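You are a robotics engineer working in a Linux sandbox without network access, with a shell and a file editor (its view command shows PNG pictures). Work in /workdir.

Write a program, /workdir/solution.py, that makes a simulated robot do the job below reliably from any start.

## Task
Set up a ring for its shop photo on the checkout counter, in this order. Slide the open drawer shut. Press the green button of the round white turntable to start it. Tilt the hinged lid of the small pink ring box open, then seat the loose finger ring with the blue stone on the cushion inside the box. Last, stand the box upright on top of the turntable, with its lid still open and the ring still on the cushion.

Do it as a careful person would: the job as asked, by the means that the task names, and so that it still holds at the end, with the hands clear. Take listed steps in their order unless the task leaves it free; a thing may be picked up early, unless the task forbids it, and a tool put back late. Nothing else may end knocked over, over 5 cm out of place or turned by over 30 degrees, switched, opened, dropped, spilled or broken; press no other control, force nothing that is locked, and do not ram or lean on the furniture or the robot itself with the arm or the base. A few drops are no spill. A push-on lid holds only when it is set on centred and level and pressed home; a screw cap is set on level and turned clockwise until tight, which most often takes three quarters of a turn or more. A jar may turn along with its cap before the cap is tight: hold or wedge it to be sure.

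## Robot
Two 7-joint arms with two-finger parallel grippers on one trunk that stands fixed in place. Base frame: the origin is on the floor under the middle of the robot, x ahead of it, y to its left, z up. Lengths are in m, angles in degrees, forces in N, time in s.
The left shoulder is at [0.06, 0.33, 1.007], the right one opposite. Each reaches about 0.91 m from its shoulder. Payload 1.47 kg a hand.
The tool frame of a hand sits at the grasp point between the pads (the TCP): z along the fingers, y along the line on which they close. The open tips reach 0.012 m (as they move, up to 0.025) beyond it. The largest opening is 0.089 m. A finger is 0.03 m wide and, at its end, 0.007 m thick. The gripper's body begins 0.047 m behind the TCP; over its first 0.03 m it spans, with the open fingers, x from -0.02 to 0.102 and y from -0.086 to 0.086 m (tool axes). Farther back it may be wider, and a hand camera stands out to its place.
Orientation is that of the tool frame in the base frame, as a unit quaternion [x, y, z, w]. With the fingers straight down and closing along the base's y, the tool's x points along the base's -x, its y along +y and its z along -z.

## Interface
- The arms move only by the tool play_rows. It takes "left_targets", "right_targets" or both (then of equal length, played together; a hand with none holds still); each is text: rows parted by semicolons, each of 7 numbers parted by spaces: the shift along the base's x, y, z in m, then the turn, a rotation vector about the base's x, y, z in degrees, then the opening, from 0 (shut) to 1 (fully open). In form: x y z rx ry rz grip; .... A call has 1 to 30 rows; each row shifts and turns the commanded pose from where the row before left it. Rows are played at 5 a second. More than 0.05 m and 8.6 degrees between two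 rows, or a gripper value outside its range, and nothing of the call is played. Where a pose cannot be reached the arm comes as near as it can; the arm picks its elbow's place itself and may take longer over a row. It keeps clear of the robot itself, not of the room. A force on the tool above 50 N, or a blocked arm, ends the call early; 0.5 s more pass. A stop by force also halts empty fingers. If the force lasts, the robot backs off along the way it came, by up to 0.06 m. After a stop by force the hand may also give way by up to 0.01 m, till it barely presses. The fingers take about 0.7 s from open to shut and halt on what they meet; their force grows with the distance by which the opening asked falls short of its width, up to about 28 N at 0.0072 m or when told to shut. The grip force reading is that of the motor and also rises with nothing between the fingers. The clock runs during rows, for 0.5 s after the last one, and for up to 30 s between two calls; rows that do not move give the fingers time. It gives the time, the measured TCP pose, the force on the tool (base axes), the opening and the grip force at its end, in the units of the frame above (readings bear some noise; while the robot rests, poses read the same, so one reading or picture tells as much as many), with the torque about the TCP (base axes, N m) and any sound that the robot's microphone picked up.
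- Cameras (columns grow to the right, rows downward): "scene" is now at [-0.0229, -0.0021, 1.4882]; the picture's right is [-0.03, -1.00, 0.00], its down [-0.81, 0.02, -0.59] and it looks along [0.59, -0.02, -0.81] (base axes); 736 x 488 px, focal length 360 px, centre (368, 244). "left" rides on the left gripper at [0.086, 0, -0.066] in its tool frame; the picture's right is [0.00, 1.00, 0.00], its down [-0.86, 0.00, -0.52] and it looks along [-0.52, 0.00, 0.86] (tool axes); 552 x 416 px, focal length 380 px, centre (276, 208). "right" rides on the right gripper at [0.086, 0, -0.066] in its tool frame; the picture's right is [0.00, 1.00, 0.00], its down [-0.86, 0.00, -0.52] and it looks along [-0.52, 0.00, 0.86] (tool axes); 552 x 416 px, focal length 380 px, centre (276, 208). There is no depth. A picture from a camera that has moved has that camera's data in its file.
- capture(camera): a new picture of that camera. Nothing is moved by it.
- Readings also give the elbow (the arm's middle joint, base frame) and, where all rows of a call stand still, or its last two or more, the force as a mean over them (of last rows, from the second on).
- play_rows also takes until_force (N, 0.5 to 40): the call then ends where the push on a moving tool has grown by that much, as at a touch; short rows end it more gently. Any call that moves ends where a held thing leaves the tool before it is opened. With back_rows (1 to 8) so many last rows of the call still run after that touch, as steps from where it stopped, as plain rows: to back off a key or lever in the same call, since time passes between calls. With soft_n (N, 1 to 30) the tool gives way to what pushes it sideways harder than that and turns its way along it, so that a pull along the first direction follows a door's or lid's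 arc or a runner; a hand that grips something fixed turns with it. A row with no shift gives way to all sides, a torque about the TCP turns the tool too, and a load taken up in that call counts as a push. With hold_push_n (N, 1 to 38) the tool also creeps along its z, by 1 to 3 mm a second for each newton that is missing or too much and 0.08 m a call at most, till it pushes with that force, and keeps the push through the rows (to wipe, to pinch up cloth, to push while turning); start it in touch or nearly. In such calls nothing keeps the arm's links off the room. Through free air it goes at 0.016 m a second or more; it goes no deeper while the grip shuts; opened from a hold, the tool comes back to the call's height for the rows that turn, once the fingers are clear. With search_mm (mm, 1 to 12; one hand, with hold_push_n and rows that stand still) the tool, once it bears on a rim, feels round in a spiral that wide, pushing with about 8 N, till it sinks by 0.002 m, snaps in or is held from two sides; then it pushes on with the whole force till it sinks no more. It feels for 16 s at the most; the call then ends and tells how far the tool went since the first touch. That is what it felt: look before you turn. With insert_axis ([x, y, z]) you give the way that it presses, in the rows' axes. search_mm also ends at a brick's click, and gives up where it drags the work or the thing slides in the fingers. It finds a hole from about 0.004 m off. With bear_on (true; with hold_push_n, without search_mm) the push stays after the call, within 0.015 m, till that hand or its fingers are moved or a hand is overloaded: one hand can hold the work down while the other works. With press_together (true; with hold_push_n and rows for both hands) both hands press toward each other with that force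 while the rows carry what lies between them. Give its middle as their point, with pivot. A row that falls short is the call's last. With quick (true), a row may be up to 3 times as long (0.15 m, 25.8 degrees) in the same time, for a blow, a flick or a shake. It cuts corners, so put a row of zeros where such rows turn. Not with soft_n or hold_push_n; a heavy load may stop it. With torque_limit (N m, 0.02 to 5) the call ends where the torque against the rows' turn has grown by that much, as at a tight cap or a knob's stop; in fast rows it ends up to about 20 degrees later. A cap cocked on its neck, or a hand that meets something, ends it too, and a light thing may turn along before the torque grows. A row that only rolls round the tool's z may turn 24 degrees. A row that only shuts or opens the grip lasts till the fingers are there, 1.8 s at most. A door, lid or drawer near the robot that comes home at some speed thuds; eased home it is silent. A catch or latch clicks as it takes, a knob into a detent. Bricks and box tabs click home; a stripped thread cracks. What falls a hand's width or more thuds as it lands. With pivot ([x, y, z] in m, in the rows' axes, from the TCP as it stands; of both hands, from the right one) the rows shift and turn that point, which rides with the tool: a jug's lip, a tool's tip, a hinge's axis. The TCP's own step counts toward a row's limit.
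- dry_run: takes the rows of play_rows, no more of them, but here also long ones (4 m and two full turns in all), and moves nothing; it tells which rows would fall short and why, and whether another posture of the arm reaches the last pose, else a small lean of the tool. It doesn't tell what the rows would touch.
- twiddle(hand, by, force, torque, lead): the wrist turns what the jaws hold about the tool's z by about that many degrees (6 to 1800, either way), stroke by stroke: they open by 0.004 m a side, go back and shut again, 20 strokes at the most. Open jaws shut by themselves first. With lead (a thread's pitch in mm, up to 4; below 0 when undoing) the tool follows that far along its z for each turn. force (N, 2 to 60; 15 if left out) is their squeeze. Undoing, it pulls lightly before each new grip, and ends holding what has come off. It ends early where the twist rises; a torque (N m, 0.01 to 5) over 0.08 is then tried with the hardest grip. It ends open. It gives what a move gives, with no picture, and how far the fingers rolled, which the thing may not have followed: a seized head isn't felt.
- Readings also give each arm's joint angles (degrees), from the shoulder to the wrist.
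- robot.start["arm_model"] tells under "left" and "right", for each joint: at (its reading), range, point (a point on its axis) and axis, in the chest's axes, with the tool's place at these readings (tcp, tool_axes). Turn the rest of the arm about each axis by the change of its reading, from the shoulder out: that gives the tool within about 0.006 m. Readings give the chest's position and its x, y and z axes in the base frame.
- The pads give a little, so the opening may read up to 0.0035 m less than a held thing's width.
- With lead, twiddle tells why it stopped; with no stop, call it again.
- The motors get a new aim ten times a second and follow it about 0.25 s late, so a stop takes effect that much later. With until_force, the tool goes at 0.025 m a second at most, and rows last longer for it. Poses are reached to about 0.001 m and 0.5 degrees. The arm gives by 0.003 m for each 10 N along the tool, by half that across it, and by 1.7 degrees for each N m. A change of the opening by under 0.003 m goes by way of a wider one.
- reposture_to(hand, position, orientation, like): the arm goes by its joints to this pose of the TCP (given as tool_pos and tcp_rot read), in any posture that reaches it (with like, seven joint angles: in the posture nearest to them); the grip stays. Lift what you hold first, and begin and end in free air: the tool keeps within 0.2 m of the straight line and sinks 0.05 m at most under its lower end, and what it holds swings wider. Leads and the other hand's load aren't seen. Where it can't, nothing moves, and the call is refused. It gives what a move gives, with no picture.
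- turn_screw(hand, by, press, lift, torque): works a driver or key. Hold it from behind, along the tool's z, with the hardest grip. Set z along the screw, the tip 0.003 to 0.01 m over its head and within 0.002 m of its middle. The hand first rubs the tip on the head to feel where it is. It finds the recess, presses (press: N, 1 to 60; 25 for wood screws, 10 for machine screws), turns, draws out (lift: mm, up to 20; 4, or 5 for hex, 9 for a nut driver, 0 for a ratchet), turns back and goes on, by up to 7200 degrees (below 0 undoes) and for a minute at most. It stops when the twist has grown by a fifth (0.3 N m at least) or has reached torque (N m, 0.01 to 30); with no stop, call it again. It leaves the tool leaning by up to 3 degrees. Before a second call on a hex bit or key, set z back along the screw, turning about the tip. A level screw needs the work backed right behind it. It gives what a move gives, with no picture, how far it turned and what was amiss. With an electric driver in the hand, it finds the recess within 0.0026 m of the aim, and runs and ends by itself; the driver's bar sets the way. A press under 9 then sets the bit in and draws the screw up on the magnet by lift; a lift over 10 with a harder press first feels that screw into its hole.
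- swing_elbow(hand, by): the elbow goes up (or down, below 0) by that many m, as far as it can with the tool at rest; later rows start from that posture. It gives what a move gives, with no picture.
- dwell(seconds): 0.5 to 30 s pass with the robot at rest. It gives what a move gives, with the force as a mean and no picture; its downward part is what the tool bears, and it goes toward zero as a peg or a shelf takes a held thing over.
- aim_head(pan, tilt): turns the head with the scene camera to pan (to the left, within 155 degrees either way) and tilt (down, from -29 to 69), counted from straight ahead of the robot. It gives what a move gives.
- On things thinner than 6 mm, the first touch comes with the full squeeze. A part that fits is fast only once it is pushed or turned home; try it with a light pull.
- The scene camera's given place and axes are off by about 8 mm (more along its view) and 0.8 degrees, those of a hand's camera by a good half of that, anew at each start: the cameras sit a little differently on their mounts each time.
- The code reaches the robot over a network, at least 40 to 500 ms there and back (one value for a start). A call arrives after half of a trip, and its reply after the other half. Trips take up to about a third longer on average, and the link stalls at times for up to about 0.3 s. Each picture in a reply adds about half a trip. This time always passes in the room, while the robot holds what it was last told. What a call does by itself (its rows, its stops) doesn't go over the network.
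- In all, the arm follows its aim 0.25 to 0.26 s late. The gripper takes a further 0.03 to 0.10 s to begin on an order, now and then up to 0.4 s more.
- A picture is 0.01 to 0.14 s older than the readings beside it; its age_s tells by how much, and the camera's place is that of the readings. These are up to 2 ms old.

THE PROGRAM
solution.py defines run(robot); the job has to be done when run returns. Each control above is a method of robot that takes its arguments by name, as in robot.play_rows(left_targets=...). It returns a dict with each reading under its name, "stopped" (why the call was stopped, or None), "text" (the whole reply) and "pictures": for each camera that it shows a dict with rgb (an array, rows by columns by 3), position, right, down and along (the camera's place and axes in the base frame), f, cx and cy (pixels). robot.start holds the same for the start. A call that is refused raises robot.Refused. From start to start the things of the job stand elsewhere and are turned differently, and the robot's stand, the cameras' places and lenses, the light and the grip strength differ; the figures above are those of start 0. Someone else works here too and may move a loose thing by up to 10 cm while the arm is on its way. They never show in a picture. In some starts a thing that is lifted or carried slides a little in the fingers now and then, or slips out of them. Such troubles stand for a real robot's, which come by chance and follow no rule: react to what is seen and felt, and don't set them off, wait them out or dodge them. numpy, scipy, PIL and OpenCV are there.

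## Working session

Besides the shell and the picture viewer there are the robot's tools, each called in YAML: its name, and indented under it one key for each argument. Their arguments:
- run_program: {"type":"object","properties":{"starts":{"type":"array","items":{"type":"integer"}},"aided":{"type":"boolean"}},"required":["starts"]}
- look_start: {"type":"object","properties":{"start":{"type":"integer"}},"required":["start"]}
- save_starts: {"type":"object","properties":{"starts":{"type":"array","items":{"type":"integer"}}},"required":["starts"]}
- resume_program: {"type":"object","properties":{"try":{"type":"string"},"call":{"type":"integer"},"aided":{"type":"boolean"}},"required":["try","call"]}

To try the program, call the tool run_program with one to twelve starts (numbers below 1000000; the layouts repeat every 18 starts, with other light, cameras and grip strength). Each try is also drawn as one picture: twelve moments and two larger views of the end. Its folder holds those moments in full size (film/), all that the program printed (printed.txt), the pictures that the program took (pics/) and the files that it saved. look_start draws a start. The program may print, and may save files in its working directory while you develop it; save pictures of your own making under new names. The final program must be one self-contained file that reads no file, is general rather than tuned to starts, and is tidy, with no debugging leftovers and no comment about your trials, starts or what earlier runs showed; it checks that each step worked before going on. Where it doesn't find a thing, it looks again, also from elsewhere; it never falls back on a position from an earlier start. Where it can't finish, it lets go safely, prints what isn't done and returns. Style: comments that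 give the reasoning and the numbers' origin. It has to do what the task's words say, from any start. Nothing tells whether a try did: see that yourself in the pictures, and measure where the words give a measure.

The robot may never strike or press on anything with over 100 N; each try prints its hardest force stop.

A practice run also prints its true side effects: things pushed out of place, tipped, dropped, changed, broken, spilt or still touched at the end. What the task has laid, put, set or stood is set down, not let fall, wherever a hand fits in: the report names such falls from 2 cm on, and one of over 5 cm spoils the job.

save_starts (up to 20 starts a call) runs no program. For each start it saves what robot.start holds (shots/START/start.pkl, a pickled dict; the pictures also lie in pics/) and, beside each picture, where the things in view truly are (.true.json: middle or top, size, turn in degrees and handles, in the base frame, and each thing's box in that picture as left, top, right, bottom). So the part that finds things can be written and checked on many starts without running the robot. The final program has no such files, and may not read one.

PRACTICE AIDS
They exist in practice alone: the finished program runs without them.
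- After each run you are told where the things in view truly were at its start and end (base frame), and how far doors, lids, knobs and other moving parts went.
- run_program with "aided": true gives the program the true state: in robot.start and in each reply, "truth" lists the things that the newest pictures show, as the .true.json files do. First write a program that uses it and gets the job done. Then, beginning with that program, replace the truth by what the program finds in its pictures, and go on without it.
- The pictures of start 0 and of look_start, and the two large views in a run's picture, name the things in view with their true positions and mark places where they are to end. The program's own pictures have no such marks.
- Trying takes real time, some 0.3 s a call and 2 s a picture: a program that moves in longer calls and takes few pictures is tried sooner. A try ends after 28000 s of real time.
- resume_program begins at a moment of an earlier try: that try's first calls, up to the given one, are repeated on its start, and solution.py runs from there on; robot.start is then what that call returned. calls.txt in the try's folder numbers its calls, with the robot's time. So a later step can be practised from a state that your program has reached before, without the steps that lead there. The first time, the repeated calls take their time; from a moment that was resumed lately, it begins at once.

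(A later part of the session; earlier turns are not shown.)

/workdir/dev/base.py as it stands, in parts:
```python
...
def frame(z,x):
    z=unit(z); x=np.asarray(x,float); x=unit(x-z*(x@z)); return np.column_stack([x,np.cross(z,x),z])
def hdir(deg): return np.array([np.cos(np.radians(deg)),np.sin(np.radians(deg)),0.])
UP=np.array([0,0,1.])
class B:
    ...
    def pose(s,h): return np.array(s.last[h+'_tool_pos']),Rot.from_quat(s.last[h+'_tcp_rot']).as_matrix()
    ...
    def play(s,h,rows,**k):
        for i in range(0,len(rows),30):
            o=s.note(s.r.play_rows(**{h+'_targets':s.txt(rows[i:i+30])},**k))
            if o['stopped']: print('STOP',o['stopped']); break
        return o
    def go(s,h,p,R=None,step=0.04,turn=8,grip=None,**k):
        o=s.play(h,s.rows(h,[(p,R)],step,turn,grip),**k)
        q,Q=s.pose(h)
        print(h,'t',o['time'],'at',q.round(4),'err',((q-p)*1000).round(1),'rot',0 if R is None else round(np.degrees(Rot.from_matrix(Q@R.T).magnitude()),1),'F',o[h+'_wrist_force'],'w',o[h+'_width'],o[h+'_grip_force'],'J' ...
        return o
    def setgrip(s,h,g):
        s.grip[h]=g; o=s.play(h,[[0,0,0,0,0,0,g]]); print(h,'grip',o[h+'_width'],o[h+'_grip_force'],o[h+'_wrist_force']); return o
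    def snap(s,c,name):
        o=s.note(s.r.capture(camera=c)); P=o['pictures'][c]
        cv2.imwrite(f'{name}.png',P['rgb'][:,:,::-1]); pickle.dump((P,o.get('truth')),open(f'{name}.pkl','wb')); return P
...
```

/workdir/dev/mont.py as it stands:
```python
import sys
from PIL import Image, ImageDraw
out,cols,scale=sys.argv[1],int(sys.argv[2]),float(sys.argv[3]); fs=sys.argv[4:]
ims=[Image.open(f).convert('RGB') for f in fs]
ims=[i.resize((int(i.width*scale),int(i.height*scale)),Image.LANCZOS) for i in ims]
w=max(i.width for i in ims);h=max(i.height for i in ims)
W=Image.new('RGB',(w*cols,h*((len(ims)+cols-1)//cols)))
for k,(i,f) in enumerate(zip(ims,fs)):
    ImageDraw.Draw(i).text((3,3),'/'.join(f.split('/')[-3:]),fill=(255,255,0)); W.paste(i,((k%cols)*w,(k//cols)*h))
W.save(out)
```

View /workdir/pics/m.png

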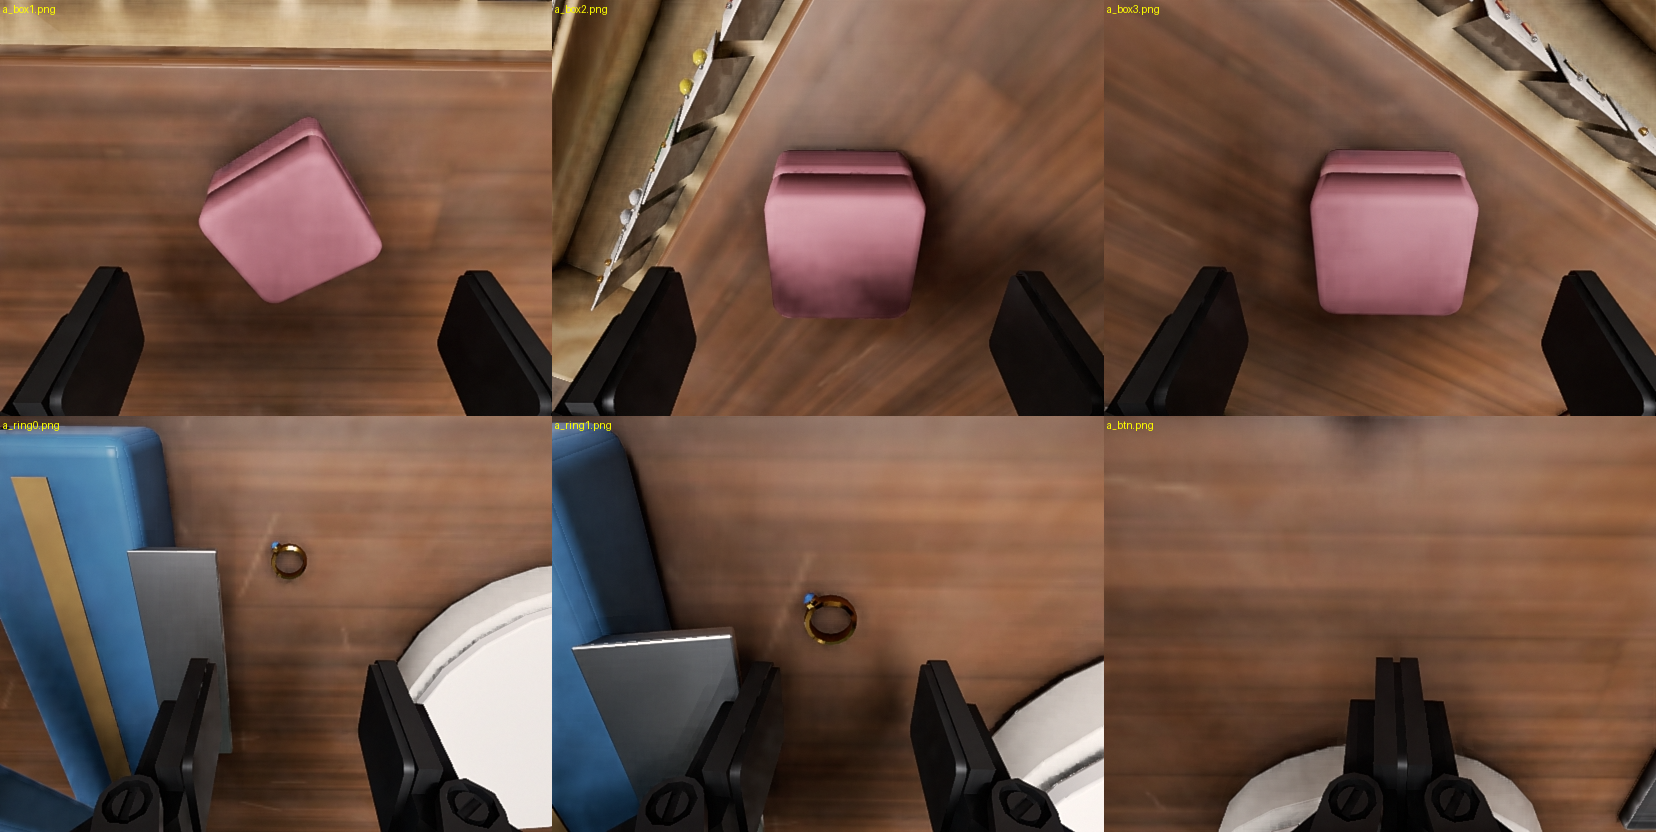

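View /workdir/runs/003_start0/a_scene.png

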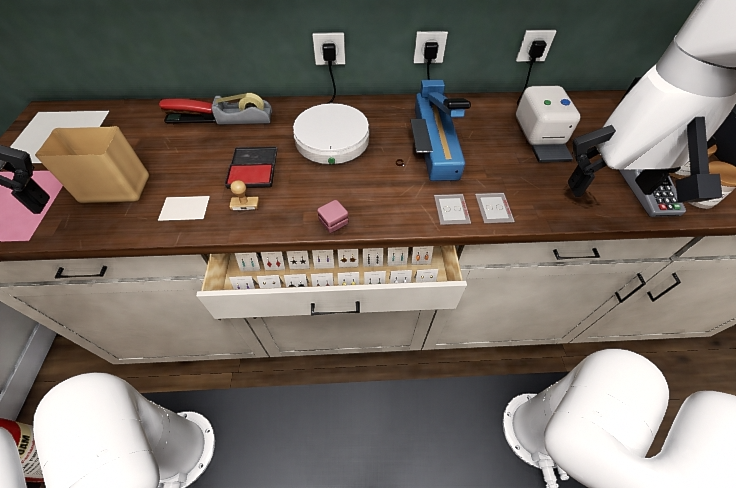

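```bash
cd /workdir; cat > dev/e2.py <<'E'
def run(robot):
    b=B(robot)
    box=np.array(b.truth['ring box']['centre']); lid=b.truth['pink ring box lid']
    f=np.array(lid['handles'][0])-np.array(lid['pivot']); a0=np.degrees(np.arctan2(f[1],f[0]))
    D=frame([0,0,-1],[-1,0,0])
    b.go('left',[0.3,0.45,1.15],D)
    b.go('right',box+[0,0,0.2],D)
    c=box+[0,0,0.012]
    for k,az in enumerate([123,33,-57,-147]):
        if k==0: pass
        for az2 in ([az] if k==0 else [az+45,az]):
            R=frame([0,0,-1],hdir(az2))
            b.go('right',c+[0,0,0.07],R)
        b.go('right',c+hdir(az)*0.045+[0,0,0.03],R); b.snap('right',f'b_{k}')
        b.go('right',c+[0,0,0.07],R); b.snap('right',f'c_{k}')
E
cat dev/base.py dev/e2.py > solution.py
```

```text
(no output)
```

run_program:
  starts: [0]
  aided: true

```text
start 0: the program ran to its end; ended at 28 s after 25 calls; force stops 0; side effects: none; picture: runs/004_start0/film.png
truly, at the start (base frame, m): earring cards drawer middle [0.512, 0.047, 0.739], slid to 0.12 (shut 0.0, open 0.338); photo turntable button middle [0.667, 0.05, 0.88], slid to -0.0 (shut 0.0, open 0.002); pink ring box lid middle [0.483, 0.045, 0.895], turned to -0.0 degrees (shut 0.0, open 95.0); blue solitaire ring middle [0.67, -0.126, 0.863], turned -50.0 degrees; pink ring box cushion top [0.483, 0.045, 0.882], turned -147.0 degrees; ring box middle [0.483, 0.045, 0.871], turned -147.0 degrees; photo turntable top [0.77, 0.05, 0.91], turned -90.0 degrees; rubber stamp middle [0.54, 0.25, 0.899], turned -90.0 degrees; earring sleeve middle [0.51, -0.23, 0.862], turned -90.0 degrees; blank gift card middle [0.54, 0.39, 0.86], turned -90.0 degrees; ink pad middle [0.67, 0.25, 0.868], turned -90.0 degrees; stud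 earring card middle [0.4, 0.202, 0.742], turned -90.0 degrees; kite earring card middle [0.47, 0.202, 0.742], turned -90.0 degrees; two-bead earring card middle [0.4, 0.264, 0.742], turned -90.0 degrees; flower earring card middle [0.4, 0.14, 0.742], turned -90.0 degrees; earring sleeve middle [0.51, -0.33, 0.862], turned -90.0 degrees
truly, at the end (base frame, m): earring cards drawer middle [0.512, 0.047, 0.739], slid to 0.12 (shut 0.0, open 0.338); photo turntable button middle [0.667, 0.05, 0.88], slid to -0.0 (shut 0.0, open 0.002); pink ring box lid middle [0.483, 0.045, 0.895], turned to -0.0 degrees (shut 0.0, open 95.0); pink ring box cushion top [0.483, 0.045, 0.882], turned -147.0 degrees; ring box middle [0.483, 0.045, 0.871], turned -147.0 degrees; rubber stamp middle [0.54, 0.25, 0.899], turned -90.0 degrees; flower earring card middle [0.47, 0.016, 0.742], turned -90.0 degrees; two-bead earring card middle [0.47, 0.078, 0.742], turned -90.0 degrees; oval drop earring card middle [0.4, 0.016, 0.742], turned -90.0 degrees; kite earring card middle [0.4, 0.078, 0.742], turned -90.0 degrees; four-bead earring card middle [0.47, -0.046, 0.742], turned -90.0 degrees; star earring card middle [0.47, 0.14, 0.742], turned -90.0 degrees; triangle earring card middle [0.4, -0.046, 0.742], turned -90.0 degrees; flower earring card middle [0.4, 0.14, 0.742], turned -90.0 degrees; three-bead earring card middle [0.47, -0.108, 0.742], turned -90.0 degrees; kite earring card middle [0.47, 0.202, 0.742], turned -90.0 degrees
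truly, parts that move: earring cards drawer slides from 0 (shut) to 338 (open) mm: 120 at the start, 120 to 120 on the way, 120 at the end; photo turntable button slides from 0 (shut) to 2 (open) mm: -0 at the start, -0 to -0 on the way, -0 at the end; pink ring box lid turns from 0 (shut) to 95 (open) degrees: -0 at the start, -0 to -0 on the way, -0 at the end; photo turntable plate turns from 0 (shut) to 360 (open) degrees: -0 at the start, -0 to -0 on the way, -0 at the end
left t 2.2 at [0.2989 0.4515 1.1491] err [-1.1  1.5 -0.9] rot 0.3 F [-0.3, -0.7, -0.2] w 0.0887 0.0 J [54.0, -60.1, -34.3, 115.9, -32.5, 115.0, -160.1]
right t 4.5 at [0.483  0.0435 1.0746] err [ 0.  -1.5  3.6] rot 0.0 F [-0.1, -0.2, -0.3] w 0.0889 0.0 J [52.0, 18.5, -13.5, 76.1, 4.3, 85.8, -141.1]
right t 7.4 at [0.4823 0.0466 0.9494] err [-0.7  1.6 -3.6] rot 0.3 F [-0.9, -0.3, 1.0] w 0.0889 0.1 J [59.4, 20.2, -20.7, 95.1, 7.5, 65.9, -86.3]
right t 8.4 at [0.4587 0.0818 0.9133] err [ 0.2 -0.9  0.3] rot 0.3 F [0.5, -0.2, 0.2] w 0.0889 0.1 J [61.5, 23.5, -18.5, 96.2, 8.4, 61.8, -82.5]
right t 9.5 at [0.4823 0.0477 0.9519] err [-0.7  2.7 -1.1] rot 0.3 F [-0.5, 0.6, -1.2] w 0.0889 0.1 J [58.2, 20.3, -19.5, 94.4, 7.5, 66.7, -86.2]
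right t 11.4 at [0.4839 0.0432 0.9539] err [ 0.9 -1.8  0.9] rot 0.4 F [0.2, -0.7, 0.0] w 0.0889 0.1 J [64.3, 20.5, -27.0, 95.0, 9.8, 66.7, -43.4]
right t 13.2 at [0.483  0.0449 0.9535] err [ 0.  -0.1  0.5] rot 0.3 F [0.2, -0.5, 0.6] w 0.0889 0.0 J [68.2, 21.6, -31.7, 94.6, 11.9, 67.3, 0.8]
right t 14.3 at [0.5209 0.0692 0.9135] err [ 0.2 -0.3  0.5] rot 0.4 F [0.4, 0.1, -0.5] w 0.0889 0.1 J [64.1, 33.5, -31.0, 84.5, 18.0, 67.3, -2.6]
right t 15.6 at [0.4844 0.0447 0.9528] err [ 1.4 -0.3 -0.2] rot 0.4 F [-0.3, 0.0, 0.9] w 0.0889 0.0 J [69.0, 22.0, -32.9, 94.6, 12.9, 67.0, -0.3]
right t 17.6 at [0.4814 0.0457 0.9522] err [-1.6  0.7 -0.8] rot 0.5 F [0.6, 0.9, -0.3] w 0.0889 0.1 J [75.9, 23.8, -41.1, 94.6, 16.5, 68.0, 43.4]
right t 19.4 at [0.4834 0.0454 0.9529] err [ 0.4  0.4 -0.1] rot 0.3 F [0.5, 0.5, 0.7] w 0.0889 0.1 J [79.9, 25.7, -46.8, 94.1, 19.9, 68.9, 85.3]
right t 20.4 at [0.5093 0.0085 0.9135] err [1.8 1.2 0.5] rot 0.3 F [-1.0, -0.4, 0.9] w 0.0889 0.0 J [76.8, 28.2, -47.9, 98.5, 23.2, 63.9, 78.7]
right t 21.5 at [0.4822 0.0418 0.9531] err [-0.8 -3.2  0.1] rot 0.4 F [0.5, -0.4, 0.1] w 0.0889 0.0 J [81.5, 25.1, -48.5, 95.5, 19.8, 68.0, 85.4]
right t 23.4 at [0.4825 0.0466 0.9534] err [-0.5  1.6  0.4] rot 0.2 F [0.6, -0.3, -0.7] w 0.0889 0.0 J [86.7, 29.6, -56.4, 93.9, 26.0, 70.5, 127.0]
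right t 25.3 at [0.4829 0.0443 0.9518] err [-0.1 -0.7 -1.2] rot 0.2 F [-0.3, 0.4, -0.7] w 0.0889 0.0 J [91.1, 33.3, -63.5, 94.1, 31.2, 72.1, 168.4]
right t 26.3 at [0.4462 0.0206 0.9121] err [ 0.9  0.1 -0.9] rot 0.2 F [-0.1, 0.3, 0.6] w 0.0889 0.1 J [101.8, 29.1, -68.7, 109.0, 30.7, 63.1, 167.7]
right t 27.4 at [0.4832 0.0451 0.9543] err [0.2 0.1 1.3] rot 0.5 F [-0.5, 0.8, -0.4] w 0.0889 0.1 J [90.7, 34.4, -64.0, 92.5, 31.7, 74.0, 168.2]
```

```bash
cd /workdir; cd runs/004_start0; cut -c1-200 printed.txt | tail -8; python3 ../../dev/mont.py ../../pics/m.png 2 1.3 b_?.png
```

```text
right t 17.6 at [0.4814 0.0457 0.9522] err [-1.6  0.7 -0.8] rot 0.5 F [0.6, 0.9, -0.3] w 0.0889 0.1 J [75.9, 23.8, -41.1, 94.6, 16.5, 68.0, 43.4]
right t 19.4 at [0.4834 0.0454 0.9529] err [ 0.4  0.4 -0.1] rot 0.3 F [0.5, 0.5, 0.7] w 0.0889 0.1 J [79.9, 25.7, -46.8, 94.1, 19.9, 68.9, 85.3]
right t 20.4 at [0.5093 0.0085 0.9135] err [1.8 1.2 0.5] rot 0.3 F [-1.0, -0.4, 0.9] w 0.0889 0.0 J [76.8, 28.2, -47.9, 98.5, 23.2, 63.9, 78.7]
right t 21.5 at [0.4822 0.0418 0.9531] err [-0.8 -3.2  0.1] rot 0.4 F [0.5, -0.4, 0.1] w 0.0889 0.0 J [81.5, 25.1, -48.5, 95.5, 19.8, 68.0, 85.4]
right t 23.4 at [0.4825 0.0466 0.9534] err [-0.5  1.6  0.4] rot 0.2 F [0.6, -0.3, -0.7] w 0.0889 0.0 J [86.7, 29.6, -56.4, 93.9, 26.0, 70.5, 127.0]
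right t 25.3 at [0.4829 0.0443 0.9518] err [-0.1 -0.7 -1.2] rot 0.2 F [-0.3, 0.4, -0.7] w 0.0889 0.0 J [91.1, 33.3, -63.5, 94.1, 31.2, 72.1, 168.4]
right t 26.3 at [0.4462 0.0206 0.9121] err [ 0.9  0.1 -0.9] rot 0.2 F [-0.1, 0.3, 0.6] w 0.0889 0.1 J [101.8, 29.1, -68.7, 109.0, 30.7, 63.1, 167.7]
right t 27.4 at [0.4832 0.0451 0.9543] err [0.2 0.1 1.3] rot 0.5 F [-0.5, 0.8, -0.4] w 0.0889 0.1 J [90.7, 34.4, -64.0, 92.5, 31.7, 74.0, 168.2]
```

View /workdir/pics/m.png

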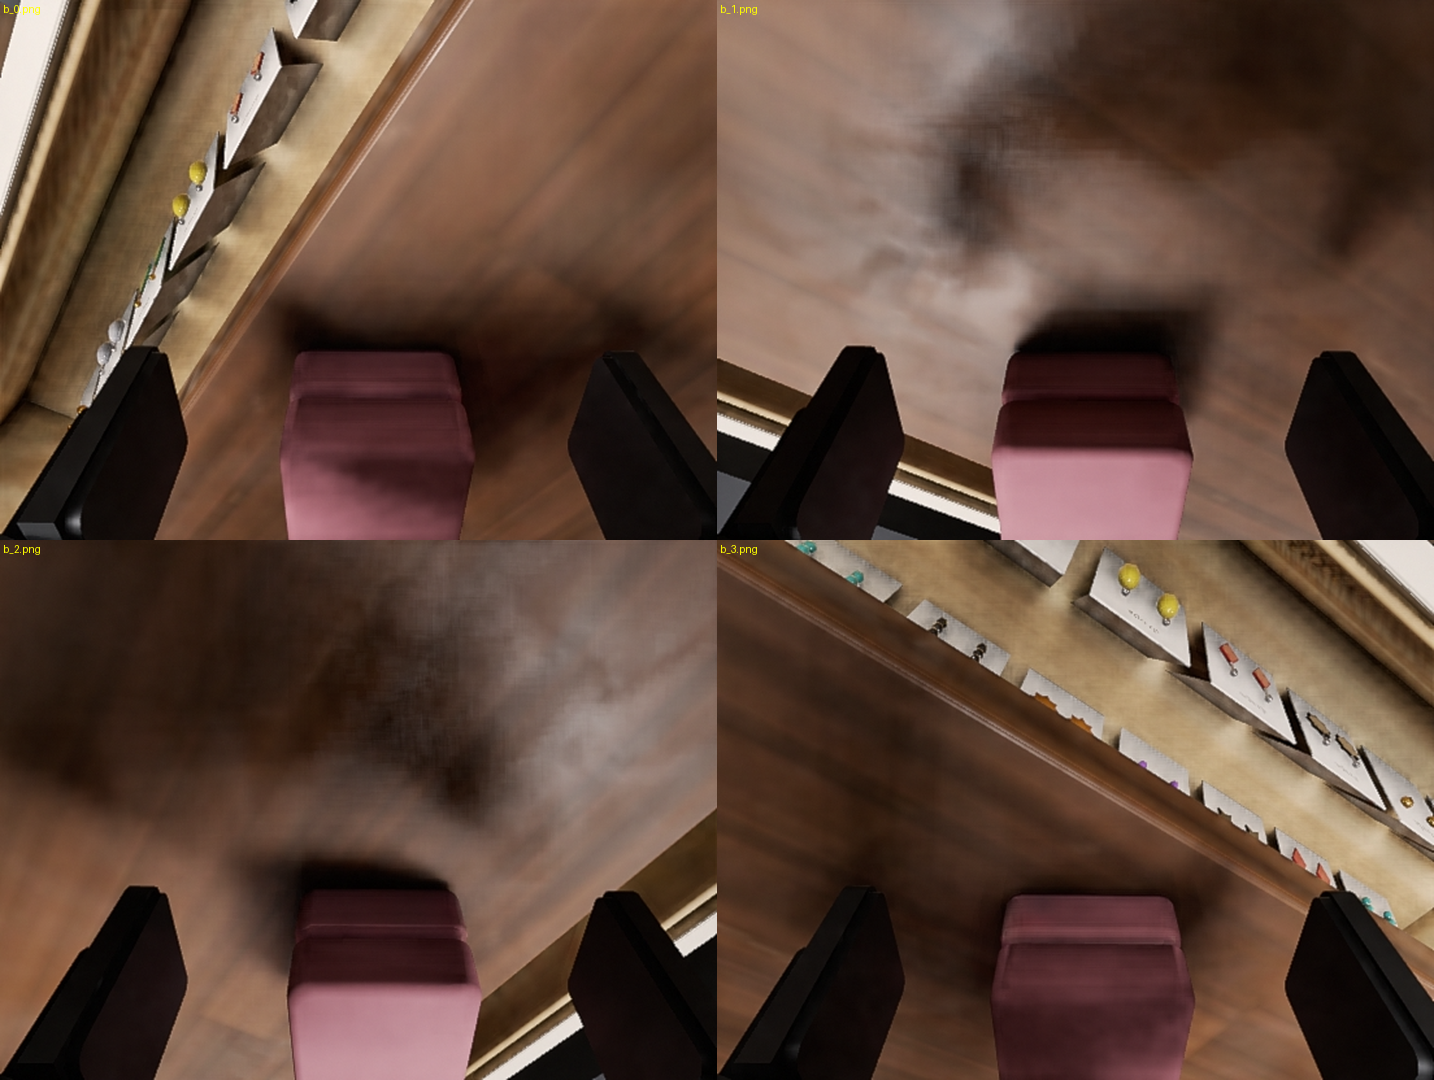

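```bash
cd /workdir/runs/004_start0; python3 - <<'E'
import cv2,numpy as np
rows=[]
for k in range(4):
    a=cv2.imread(f'b_{k}.png')[256:416,200:380]; c=cv2.imread(f'c_{k}.png')[130:290,200:380]
    o=[]
    for im in (a,c):
        im=(255*(im/255.)**0.6).astype(np.uint8)
        o.append(cv2.resize(im,None,fx=2.3,fy=2.3,interpolation=cv2.INTER_CUBIC))
    rows.append(np.vstack(o))
cv2.imwrite('../../pics/m.png',np.hstack(rows))
E
```

```text
(no output)
```

View /workdir/pics/m.png

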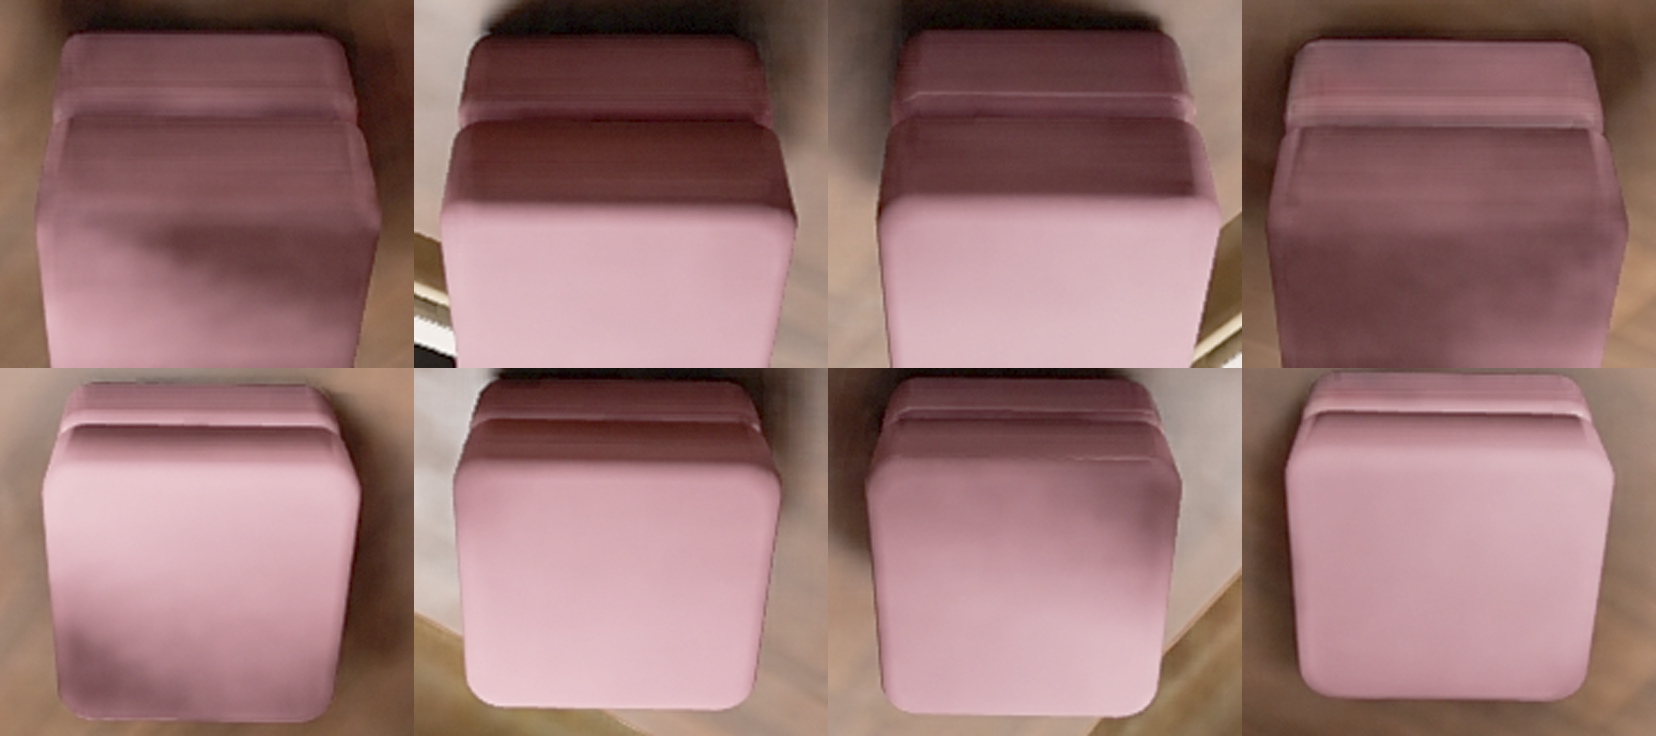

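```bash
cd /workdir; cat >> dev/base.py <<'E'
def tr(b,tag=''):
    t=b.truth; l=t['pink ring box lid']; x=t['ring box']; r=t.get('blue solitaire ring',{})
    print(tag,'lid',l['now'],'box',x['centre'],x['yaw'],x['tilt'],'ring',r.get('centre'),r.get('yaw'),r.get('tilt'))
E
cat > dev/e3.py <<'E'
def run(robot):
    b=B(robot)
    box=np.array(b.truth['ring box']['centre']); lid=b.truth['pink ring box lid']
    yaw=b.truth['ring box']['yaw']; a0=yaw-90; f=hdir(a0)
    piv=box-f*0.026; piv[2]=0.883
    D=frame([0,0,-1],[-1,0,0])
    b.go('left',[0.3,0.45,1.15],D)
    b.go('right',box+[0,0,0.2],D)
    R=frame([0,0,-1],f)
    b.go('right',box+[0,0,0.1],R)
    p=np.array([box[0],box[1],0.911])
    b.go('right',p,R,step=0.02); b.go('right',p,R)
    b.setgrip('right',0.6); b.setgrip('right',0.0); b.snap('right','d0'); tr(b)
    print(robot.dwell(seconds=1)['right_mean force'])
    for k in range(3):
        b.go('right',p+[0,0,0.007*(k+1)],R); b.snap('right',f'd{k+1}'); tr(b)
        print(robot.dwell(seconds=1)['right_mean force'])
    b.go('right',p,R,step=0.005); b.snap('right','d4'); tr(b)
    ax=np.cross(f,UP)
    for a in range(10,70,10):
        Q=Rot.from_rotvec(ax*np.radians(a)).as_matrix()
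        o=b.go('right',piv+Q@(p-piv),Q@R,turn=4); print(o['right_wrist_torque'])
        b.snap('right',f'e{a}'); tr(b,a)
    b.setgrip('right',0.8); b.snap('right','f0'); tr(b)
    robot.dwell(seconds=2); b.snap('right','f1'); tr(b)
    q,Q=b.pose('right')
    b.go('right',q-Q[:,2]*0.05+[0,0,0.05],Q); b.go('right',box+[0,0,0.09]+f*0.02,R); b.snap('right','f2'); tr(b)
E
cat dev/base.py dev/e3.py > solution.py
```

```text
(no output)
```

run_program:
  starts: [0]
  aided: true

```text
start 0: the program ran to its end; ended at 38 s after 39 calls; force stops 0; side effects: ring box tipped; picture: runs/005_start0/film.png
truly, at the start (base frame, m): earring cards drawer middle [0.512, 0.047, 0.739], slid to 0.12 (shut 0.0, open 0.338); photo turntable button middle [0.667, 0.05, 0.88], slid to -0.0 (shut 0.0, open 0.002); pink ring box lid middle [0.483, 0.045, 0.895], turned to -0.0 degrees (shut 0.0, open 95.0); blue solitaire ring middle [0.67, -0.126, 0.863], turned -50.0 degrees; pink ring box cushion top [0.483, 0.045, 0.882], turned -147.0 degrees; ring box middle [0.483, 0.045, 0.871], turned -147.0 degrees; photo turntable top [0.77, 0.05, 0.91], turned -90.0 degrees; rubber stamp middle [0.54, 0.25, 0.899], turned -90.0 degrees; earring sleeve middle [0.51, -0.23, 0.862], turned -90.0 degrees; blank gift card middle [0.54, 0.39, 0.86], turned -90.0 degrees; ink pad middle [0.67, 0.25, 0.868], turned -90.0 degrees; stud earring card middle [0.4, 0.202, 0.742], turned -90.0 degrees; kite earring card middle [0.47, 0.202, 0.742], turned -90.0 degrees; two-bead earring card middle [0.4, 0.264, 0.742], turned -90.0 degrees; flower earring card middle [0.4, 0.14, 0.742], turned -90.0 degrees; earring sleeve middle [0.51, -0.33, 0.862], turned -90.0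 degrees
truly, at the end (base frame, m): earring cards drawer middle [0.512, 0.047, 0.739], slid to 0.12 (shut 0.0, open 0.338); photo turntable button middle [0.667, 0.05, 0.88], slid to -0.0 (shut 0.0, open 0.002); pink ring box lid middle [0.503, 0.009, 0.886], turned to -0.0 degrees (shut 0.0, open 95.0); blue solitaire ring middle [0.67, -0.126, 0.863], turned -50.0 degrees; pink ring box cushion top [0.496, 0.019, 0.886], turned -146.0 degrees; ring box middle [0.49, 0.029, 0.886], turned -146.0 degrees; rubber stamp middle [0.54, 0.25, 0.899], turned -90.0 degrees; two-bead earring card middle [0.47, 0.078, 0.742], turned -90.0 degrees; flower earring card middle [0.47, 0.016, 0.742], turned -90.0 degrees; kite earring card middle [0.4, 0.078, 0.742], turned -90.0 degrees; star earring card middle [0.47, 0.14, 0.742], turned -90.0 degrees; oval drop earring card middle [0.4, 0.016, 0.742], turned -90.0 degrees; four-bead earring card middle [0.47, -0.046, 0.742], turned -90.0 degrees; flower earring card middle [0.4, 0.14, 0.742], turned -90.0 degrees; triangle earring card middle [0.4, -0.046, 0.742], turned -90.0 degrees; kite earring card middle [0.47, 0.202, 0.742], turned -90.0 degrees
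truly, parts that move: earring cards drawer slides from 0 (shut) to 338 (open) mm: 120 at the start, 120 to 120 on the way, 120 at the end; photo turntable button slides from 0 (shut) to 2 (open) mm: -0 at the start, -0 to -0 on the way, -0 at the end; pink ring box lid turns from 0 (shut) to 95 (open) degrees: -0 at the start, -0 to 1.5 on the way, -0 at the end; photo turntable plate turns from 0 (shut) to 360 (open) degrees: -0 at the start, -0 to -0 on the way, -0 at the end; bag sealer arm turns from 24 (shut) to -1 (open) degrees: 24 at the start, 24 to 24 on the way, 24 at the end
.1] rot 0.5 F [0.6, 0.0, -0.8] w 0.0501 27.7 J [58.1, 20.7, -19.2, 97.2, 6.9, 63.3, -86.2]
 lid 1.4 box [0.483, 0.043, 0.892] -147.0 2 ring [0.67, -0.126, 0.863] -50.0 0
[0.25, -0.13, -0.34]
right t 22.9 at [0.4828 0.0466 0.9114] err [-0.2  1.6  0.4] rot 0.4 F [0.1, 0.3, -1.3] w 0.0501 27.5 J [57.4, 22.1, -18.4, 98.6, 8.2, 60.7, -86.5]
 lid 0.9 box [0.483, 0.046, 0.871] -147.0 0 ring [0.67, -0.126, 0.863] -50.0 0
right t 24.2 at [0.4859 0.0412 0.9153] err [0.  0.6 0.2] rot 0.4 F [0.2, -0.6, -0.1] w 0.0501 27.1 J [51.6, 20.9, -16.2, 99.7, 17.7, 60.9, -95.4]
[0.03, 0.02, 0.01]
10 lid 1.2 box [0.483, 0.046, 0.876] -147.0 9 ring [0.67, -0.126, 0.863] -50.0 0
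right t 25.5 at [0.4887 0.0353 0.9185] err [-0.4 -0.4  0.3] rot 0.3 F [-0.2, 0.5, -0.5] w 0.0501 27.7 J [45.4, 20.7, -14.1, 100.3, 28.3, 62.8, -104.9]
[-0.01, -0.04, -0.01]
20 lid 1.4 box [0.482, 0.046, 0.88] -147.0 19 ring [0.67, -0.126, 0.863] -50.0 0
right t 26.8 at [0.4921 0.0297 0.92  ] err [-0.4 -0.6 -0.2] rot 0.2 F [-0.6, -0.3, -0.1] w 0.0501 27.4 J [41.9, 22.1, -15.3, 99.8, 39.2, 67.5, -113.7]
[0.01, -0.01, 0.04]
30 lid 1.4 box [0.482, 0.046, 0.885] -147.0 29 ring [0.67, -0.126, 0.863] -50.0 0
right t 28.1 at [0.4958 0.0262 0.9209] err [-0.3  1.4 -0.3] rot 0.4 F [-0.2, 0.4, -1.1] w 0.0501 27.4 J [36.0, 24.9, -13.5, 98.0, 47.6, 73.7, -120.2]
[-0.04, -0.03, -0.03]
40 lid 1.5 box [0.482, 0.047, 0.89] -147.0 39 ring [0.67, -0.126, 0.863] -50.0 0
right t 29.4 at [0.5014 0.0186 0.921 ] err [ 1.7 -0.6  0.1] rot 0.3 F [0.8, -0.5, -1.0] w 0.0501 27.5 J [30.1, 28.1, -11.9, 96.4, 54.6, 79.9, -126.3]
[-0.02, 0.01, -0.01]
50 lid 1.5 box [0.485, 0.044, 0.894] -147.0 48 ring [0.67, -0.126, 0.863] -50.0 0
right t 30.7 at [0.5015 0.0154 0.9204] err [-1.8  1.6  0.9] rot 0.7 F [-0.3, -0.3, -0.9] w 0.0501 27.7 J [24.6, 32.4, -9.5, 94.4, 60.8, 87.3, -131.2]
[0.0, -0.02, 0.0]
60 lid 1.5 box [0.483, 0.044, 0.899] -146.0 59 ring [0.67, -0.126, 0.863] -50.0 0
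right grip 0.0706 0.1 [0.4, 0.9, 0.4]
 lid -0.0 box [0.49, 0.029, 0.886] -146.0 90 ring [0.67, -0.126, 0.863] -50.0 0
 lid -0.0 box [0.49, 0.029, 0.886] -146.0 90 ring [0.67, -0.126, 0.863] -50.0 0
right t 35.8 at [ 0.5272 -0.0205  0.9942] err [1.9 1.1 0.7] rot 0.3 F [-0.3, 0.1, -1.1] w 0.0714 0.1 J [20.0, 30.1, -10.4, 86.2, 58.0, 96.3, -124.4]
right t 38.1 at [0.4707 0.0592 0.9601] err [-1.4 -2.6 -0.9] rot 0.3 F [-0.2, 0.3, -0.3] w 0.0705 0.0 J [56.7, 19.4, -15.6, 93.8, 5.6, 67.6, -83.5]
 lid -0.0 box [0.49, 0.029, 0.886] -146.0 90 ring [0.67, -0.126, 0.863] -50.0 0
```

```bash
cd /workdir; cd runs/005_start0; cut -c1-130 printed.txt; python3 ../../dev/mont.py ../../pics/m.png 3 0.9 d0.png d3.png e30.png e60.png f1.png f2.png
```

```text
left t 2.3 at [0.299  0.4514 1.149 ] err [-1.   1.4 -1. ] rot 0.3 F [-0.3, -0.7, -0.2] w 0.0887 0.0 J [54.0, -60.1, -34.3, 115.9, 
right t 4.6 at [0.4833 0.0433 1.0743] err [ 0.3 -1.7  3.3] rot 0.1 F [0.6, -0.3, 0.3] w 0.0889 0.0 J [51.9, 18.5, -13.5, 76.1, 4.3
right t 6.8 at [0.4823 0.0452 0.9683] err [-0.7  0.2 -2.7] rot 0.3 F [0.7, -0.3, 0.1] w 0.0889 0.1 J [58.9, 19.6, -20.6, 92.8, 7.4
right t 8.7 at [0.4846 0.0451 0.9101] err [ 1.6  0.1 -0.9] rot 0.4 F [-0.1, 0.6, -0.2] w 0.0889 0.1 J [58.1, 22.3, -19.2, 98.7, 8.
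right t 9.5 at [0.4828 0.0452 0.9103] err [-0.2  0.2 -0.7] rot 0.3 F [-0.8, 0.4, 0.7] w 0.0889 0.0 J [58.3, 22.0, -19.3, 99.1, 7.9
right grip 0.0527 0.0 [-1.4, 0.4, -0.6]
right grip 0.0501 27.3 [0.3, 0.4, 0.4]
 lid 0.0 box [0.483, 0.045, 0.871] -147.0 0 ring [0.67, -0.126, 0.863] -50.0 0
[0.11, 0.08, 0.16]
right t 14.6 at [0.4831 0.0458 0.9186] err [0.1 0.8 0.6] rot 0.3 F [-0.6, -0.3, -0.5] w 0.0501 27.4 J [57.8, 21.6, -19.0, 98.1, 8.
 lid 1.3 box [0.483, 0.045, 0.878] -147.0 1 ring [0.67, -0.126, 0.863] -50.0 0
[0.0, 0.01, -0.32]
right t 17.1 at [0.4831 0.0444 0.9248] err [ 0.1 -0.6 -0.2] rot 0.3 F [0.0, -0.4, 0.1] w 0.0501 27.6 J [57.8, 21.1, -19.1, 97.9, 7
 lid 1.4 box [0.484, 0.044, 0.884] -147.0 1 ring [0.67, -0.126, 0.863] -50.0 0
[0.14, 0.16, -0.52]
right t 19.6 at [0.4827 0.0441 0.9321] err [-0.3 -0.9  0.1] rot 0.5 F [0.6, 0.0, -0.8] w 0.0501 27.7 J [58.1, 20.7, -19.2, 97.2, 6
 lid 1.4 box [0.483, 0.043, 0.892] -147.0 2 ring [0.67, -0.126, 0.863] -50.0 0
[0.25, -0.13, -0.34]
right t 22.9 at [0.4828 0.0466 0.9114] err [-0.2  1.6  0.4] rot 0.4 F [0.1, 0.3, -1.3] w 0.0501 27.5 J [57.4, 22.1, -18.4, 98.6, 8
 lid 0.9 box [0.483, 0.046, 0.871] -147.0 0 ring [0.67, -0.126, 0.863] -50.0 0
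right t 24.2 at [0.4859 0.0412 0.9153] err [0.  0.6 0.2] rot 0.4 F [0.2, -0.6, -0.1] w 0.0501 27.1 J [51.6, 20.9, -16.2, 99.7, 17.
[0.03, 0.02, 0.01]
10 lid 1.2 box [0.483, 0.046, 0.876] -147.0 9 ring [0.67, -0.126, 0.863] -50.0 0
right t 25.5 at [0.4887 0.0353 0.9185] err [-0.4 -0.4  0.3] rot 0.3 F [-0.2, 0.5, -0.5] w 0.0501 27.7 J [45.4, 20.7, -14.1, 100.3,
[-0.01, -0.04, -0.01]
20 lid 1.4 box [0.482, 0.046, 0.88] -147.0 19 ring [0.67, -0.126, 0.863] -50.0 0
right t 26.8 at [0.4921 0.0297 0.92  ] err [-0.4 -0.6 -0.2] rot 0.2 F [-0.6, -0.3, -0.1] w 0.0501 27.4 J [41.9, 22.1, -15.3, 99.8,
[0.01, -0.01, 0.04]
30 lid 1.4 box [0.482, 0.046, 0.885] -147.0 29 ring [0.67, -0.126, 0.863] -50.0 0
right t 28.1 at [0.4958 0.0262 0.9209] err [-0.3  1.4 -0.3] rot 0.4 F [-0.2, 0.4, -1.1] w 0.0501 27.4 J [36.0, 24.9, -13.5, 98.0, 
[-0.04, -0.03, -0.03]
40 lid 1.5 box [0.482, 0.047, 0.89] -147.0 39 ring [0.67, -0.126, 0.863] -50.0 0
right t 29.4 at [0.5014 0.0186 0.921 ] err [ 1.7 -0.6  0.1] rot 0.3 F [0.8, -0.5, -1.0] w 0.0501 27.5 J [30.1, 28.1, -11.9, 96.4, 
[-0.02, 0.01, -0.01]
50 lid 1.5 box [0.485, 0.044, 0.894] -147.0 48 ring [0.67, -0.126, 0.863] -50.0 0
right t 30.7 at [0.5015 0.0154 0.9204] err [-1.8  1.6  0.9] rot 0.7 F [-0.3, -0.3, -0.9] w 0.0501 27.7 J [24.6, 32.4, -9.5, 94.4, 
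[0.0, -0.02, 0.0]
60 lid 1.5 box [0.483, 0.044, 0.899] -146.0 59 ring [0.67, -0.126, 0.863] -50.0 0
right grip 0.0706 0.1 [0.4, 0.9, 0.4]
 lid -0.0 box [0.49, 0.029, 0.886] -146.0 90 ring [0.67, -0.126, 0.863] -50.0 0
 lid -0.0 box [0.49, 0.029, 0.886] -146.0 90 ring [0.67, -0.126, 0.863] -50.0 0
right t 35.8 at [ 0.5272 -0.0205  0.9942] err [1.9 1.1 0.7] rot 0.3 F [-0.3, 0.1, -1.1] w 0.0714 0.1 J [20.0, 30.1, -10.4, 86.2, 5
right t 38.1 at [0.4707 0.0592 0.9601] err [-1.4 -2.6 -0.9] rot 0.3 F [-0.2, 0.3, -0.3] w 0.0705 0.0 J [56.7, 19.4, -15.6, 93.8, 5
 lid -0.0 box [0.49, 0.029, 0.886] -146.0 90 ring [0.67, -0.126, 0.863] -50.0 0
```

View /workdir/pics/m.png

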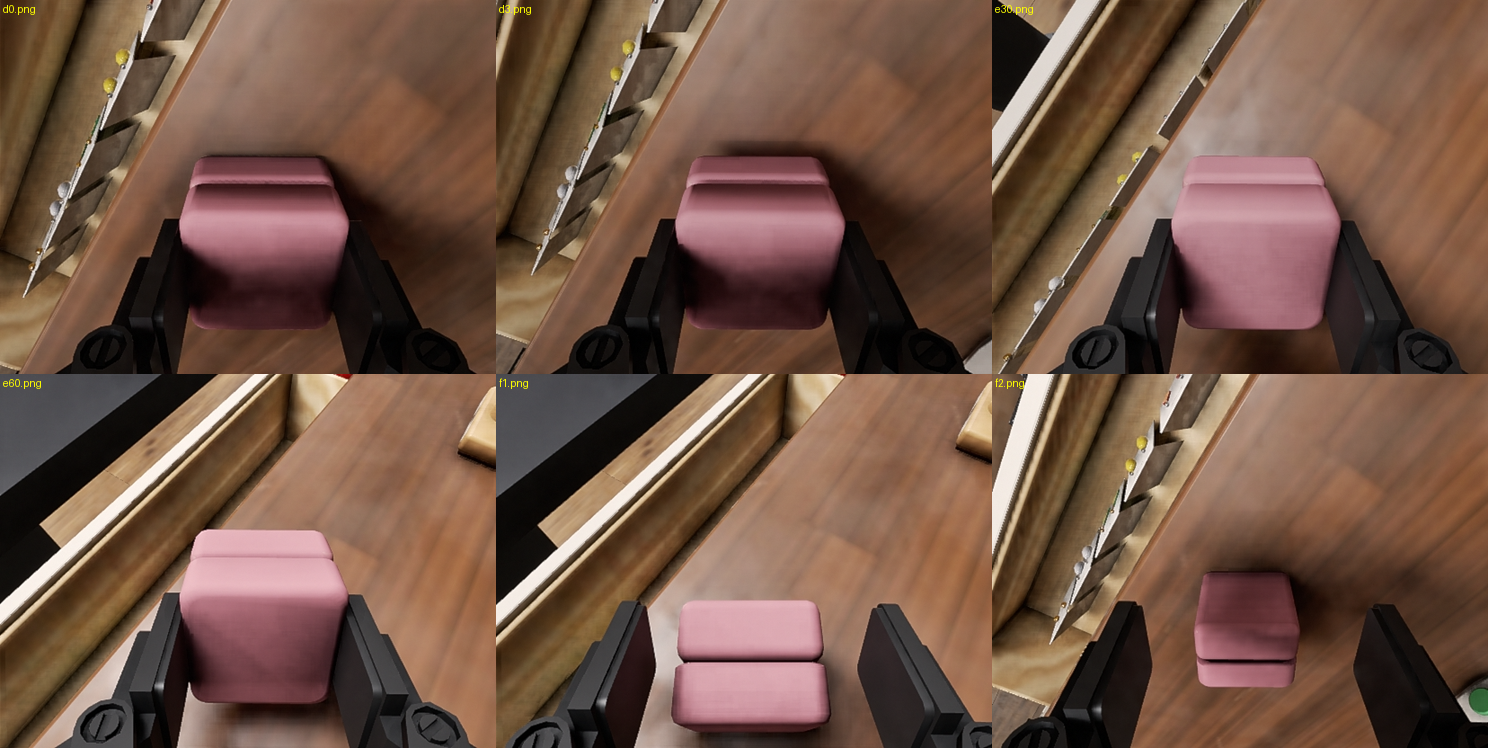

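```bash
cd /workdir; sed -i "s/^        print(h,'t',o\['time'\]/        log(h,'t',o['time']/" dev/base.py; cat >> dev/base.py <<'E'
def log(*a):
    with open('log.txt','a') as f: print(*a,file=f)
E
cat > dev/e4.py <<'E'
def run(robot):
    b=B(robot)
    box=np.array(b.truth['ring box']['centre']); lid=b.truth['pink ring box lid']
    yaw=b.truth['ring box']['yaw']; a0=yaw-90; f=hdir(a0)
    piv=box-f*0.026; piv[2]=0.883
    ax=np.cross(f,UP)
    D=frame([0,0,-1],[-1,0,0])
    b.go('left',[0.3,0.45,1.15],D)
    b.go('right',box+[0,0,0.2],D)
    R=Rot.from_rotvec(ax*np.radians(-20)).as_matrix()@frame([0,0,-1],f)
    tip=box-f*0.010; tip[2]=0.891
    p=tip-R[:,2]*0.0226
    b.go('right',p+[0,0,0.06],R)
    b.go('right',p,R,step=0.02); b.go('right',p,R)
    b.setgrip('right',0.6); b.setgrip('right',0.0)
    p,R=b.pose('right')
    b.go('right',p+[0,0,-0.002],R); print(robot.dwell(seconds=0.5)['right_mean force'])
    dz=-0.002; dx=0
    for a in range(8,81,8):
        Q=Rot.from_rotvec(ax*np.radians(a)).as_matrix(); dx+=0.001
        q=piv+Q@(p-piv)+UP*dz+f*dx
        if a==8: last=p+[0,0,-0.002]
        d=(q-last)/3; last=q
        o=b.play('right',[[*d,*(ax*8/3),0]]*3+[[0]*7]*2)
        F=np.array(o['right_mean force']); 
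        b.snap('right',f'e{a}'); tr(b,f"{a} Ff {F@f:.1f} Fz {F[2]:.1f} T {np.array(o['right_wrist_torque'])@ax:.2f} err {((b.pose('right')[0]-q)*1000).round(1)}")
        dz+=np.clip((F[2]-6)*0.00012,-0.001,0.001)
    b.go('right',b.pose('right')[0]+[0,0,0.0005])
    b.setgrip('right',0.8); b.snap('right','f0'); tr(b)
    q,Q=b.pose('right')
    b.go('right',q-Q[:,2]*0.04+[0,0,0.07],Q); R=frame([0,0,-1],f); b.go('right',box+[0,0,0.09]+f*0.0,R); b.snap('right','f2'); tr(b)
    b.go('right',box+[0,0,0.05]+f*0.0,R,grip=1); b.snap('right','f3'); tr(b)
E
cat dev/base.py dev/e4.py > solution.py
```

```text
(no output)
```

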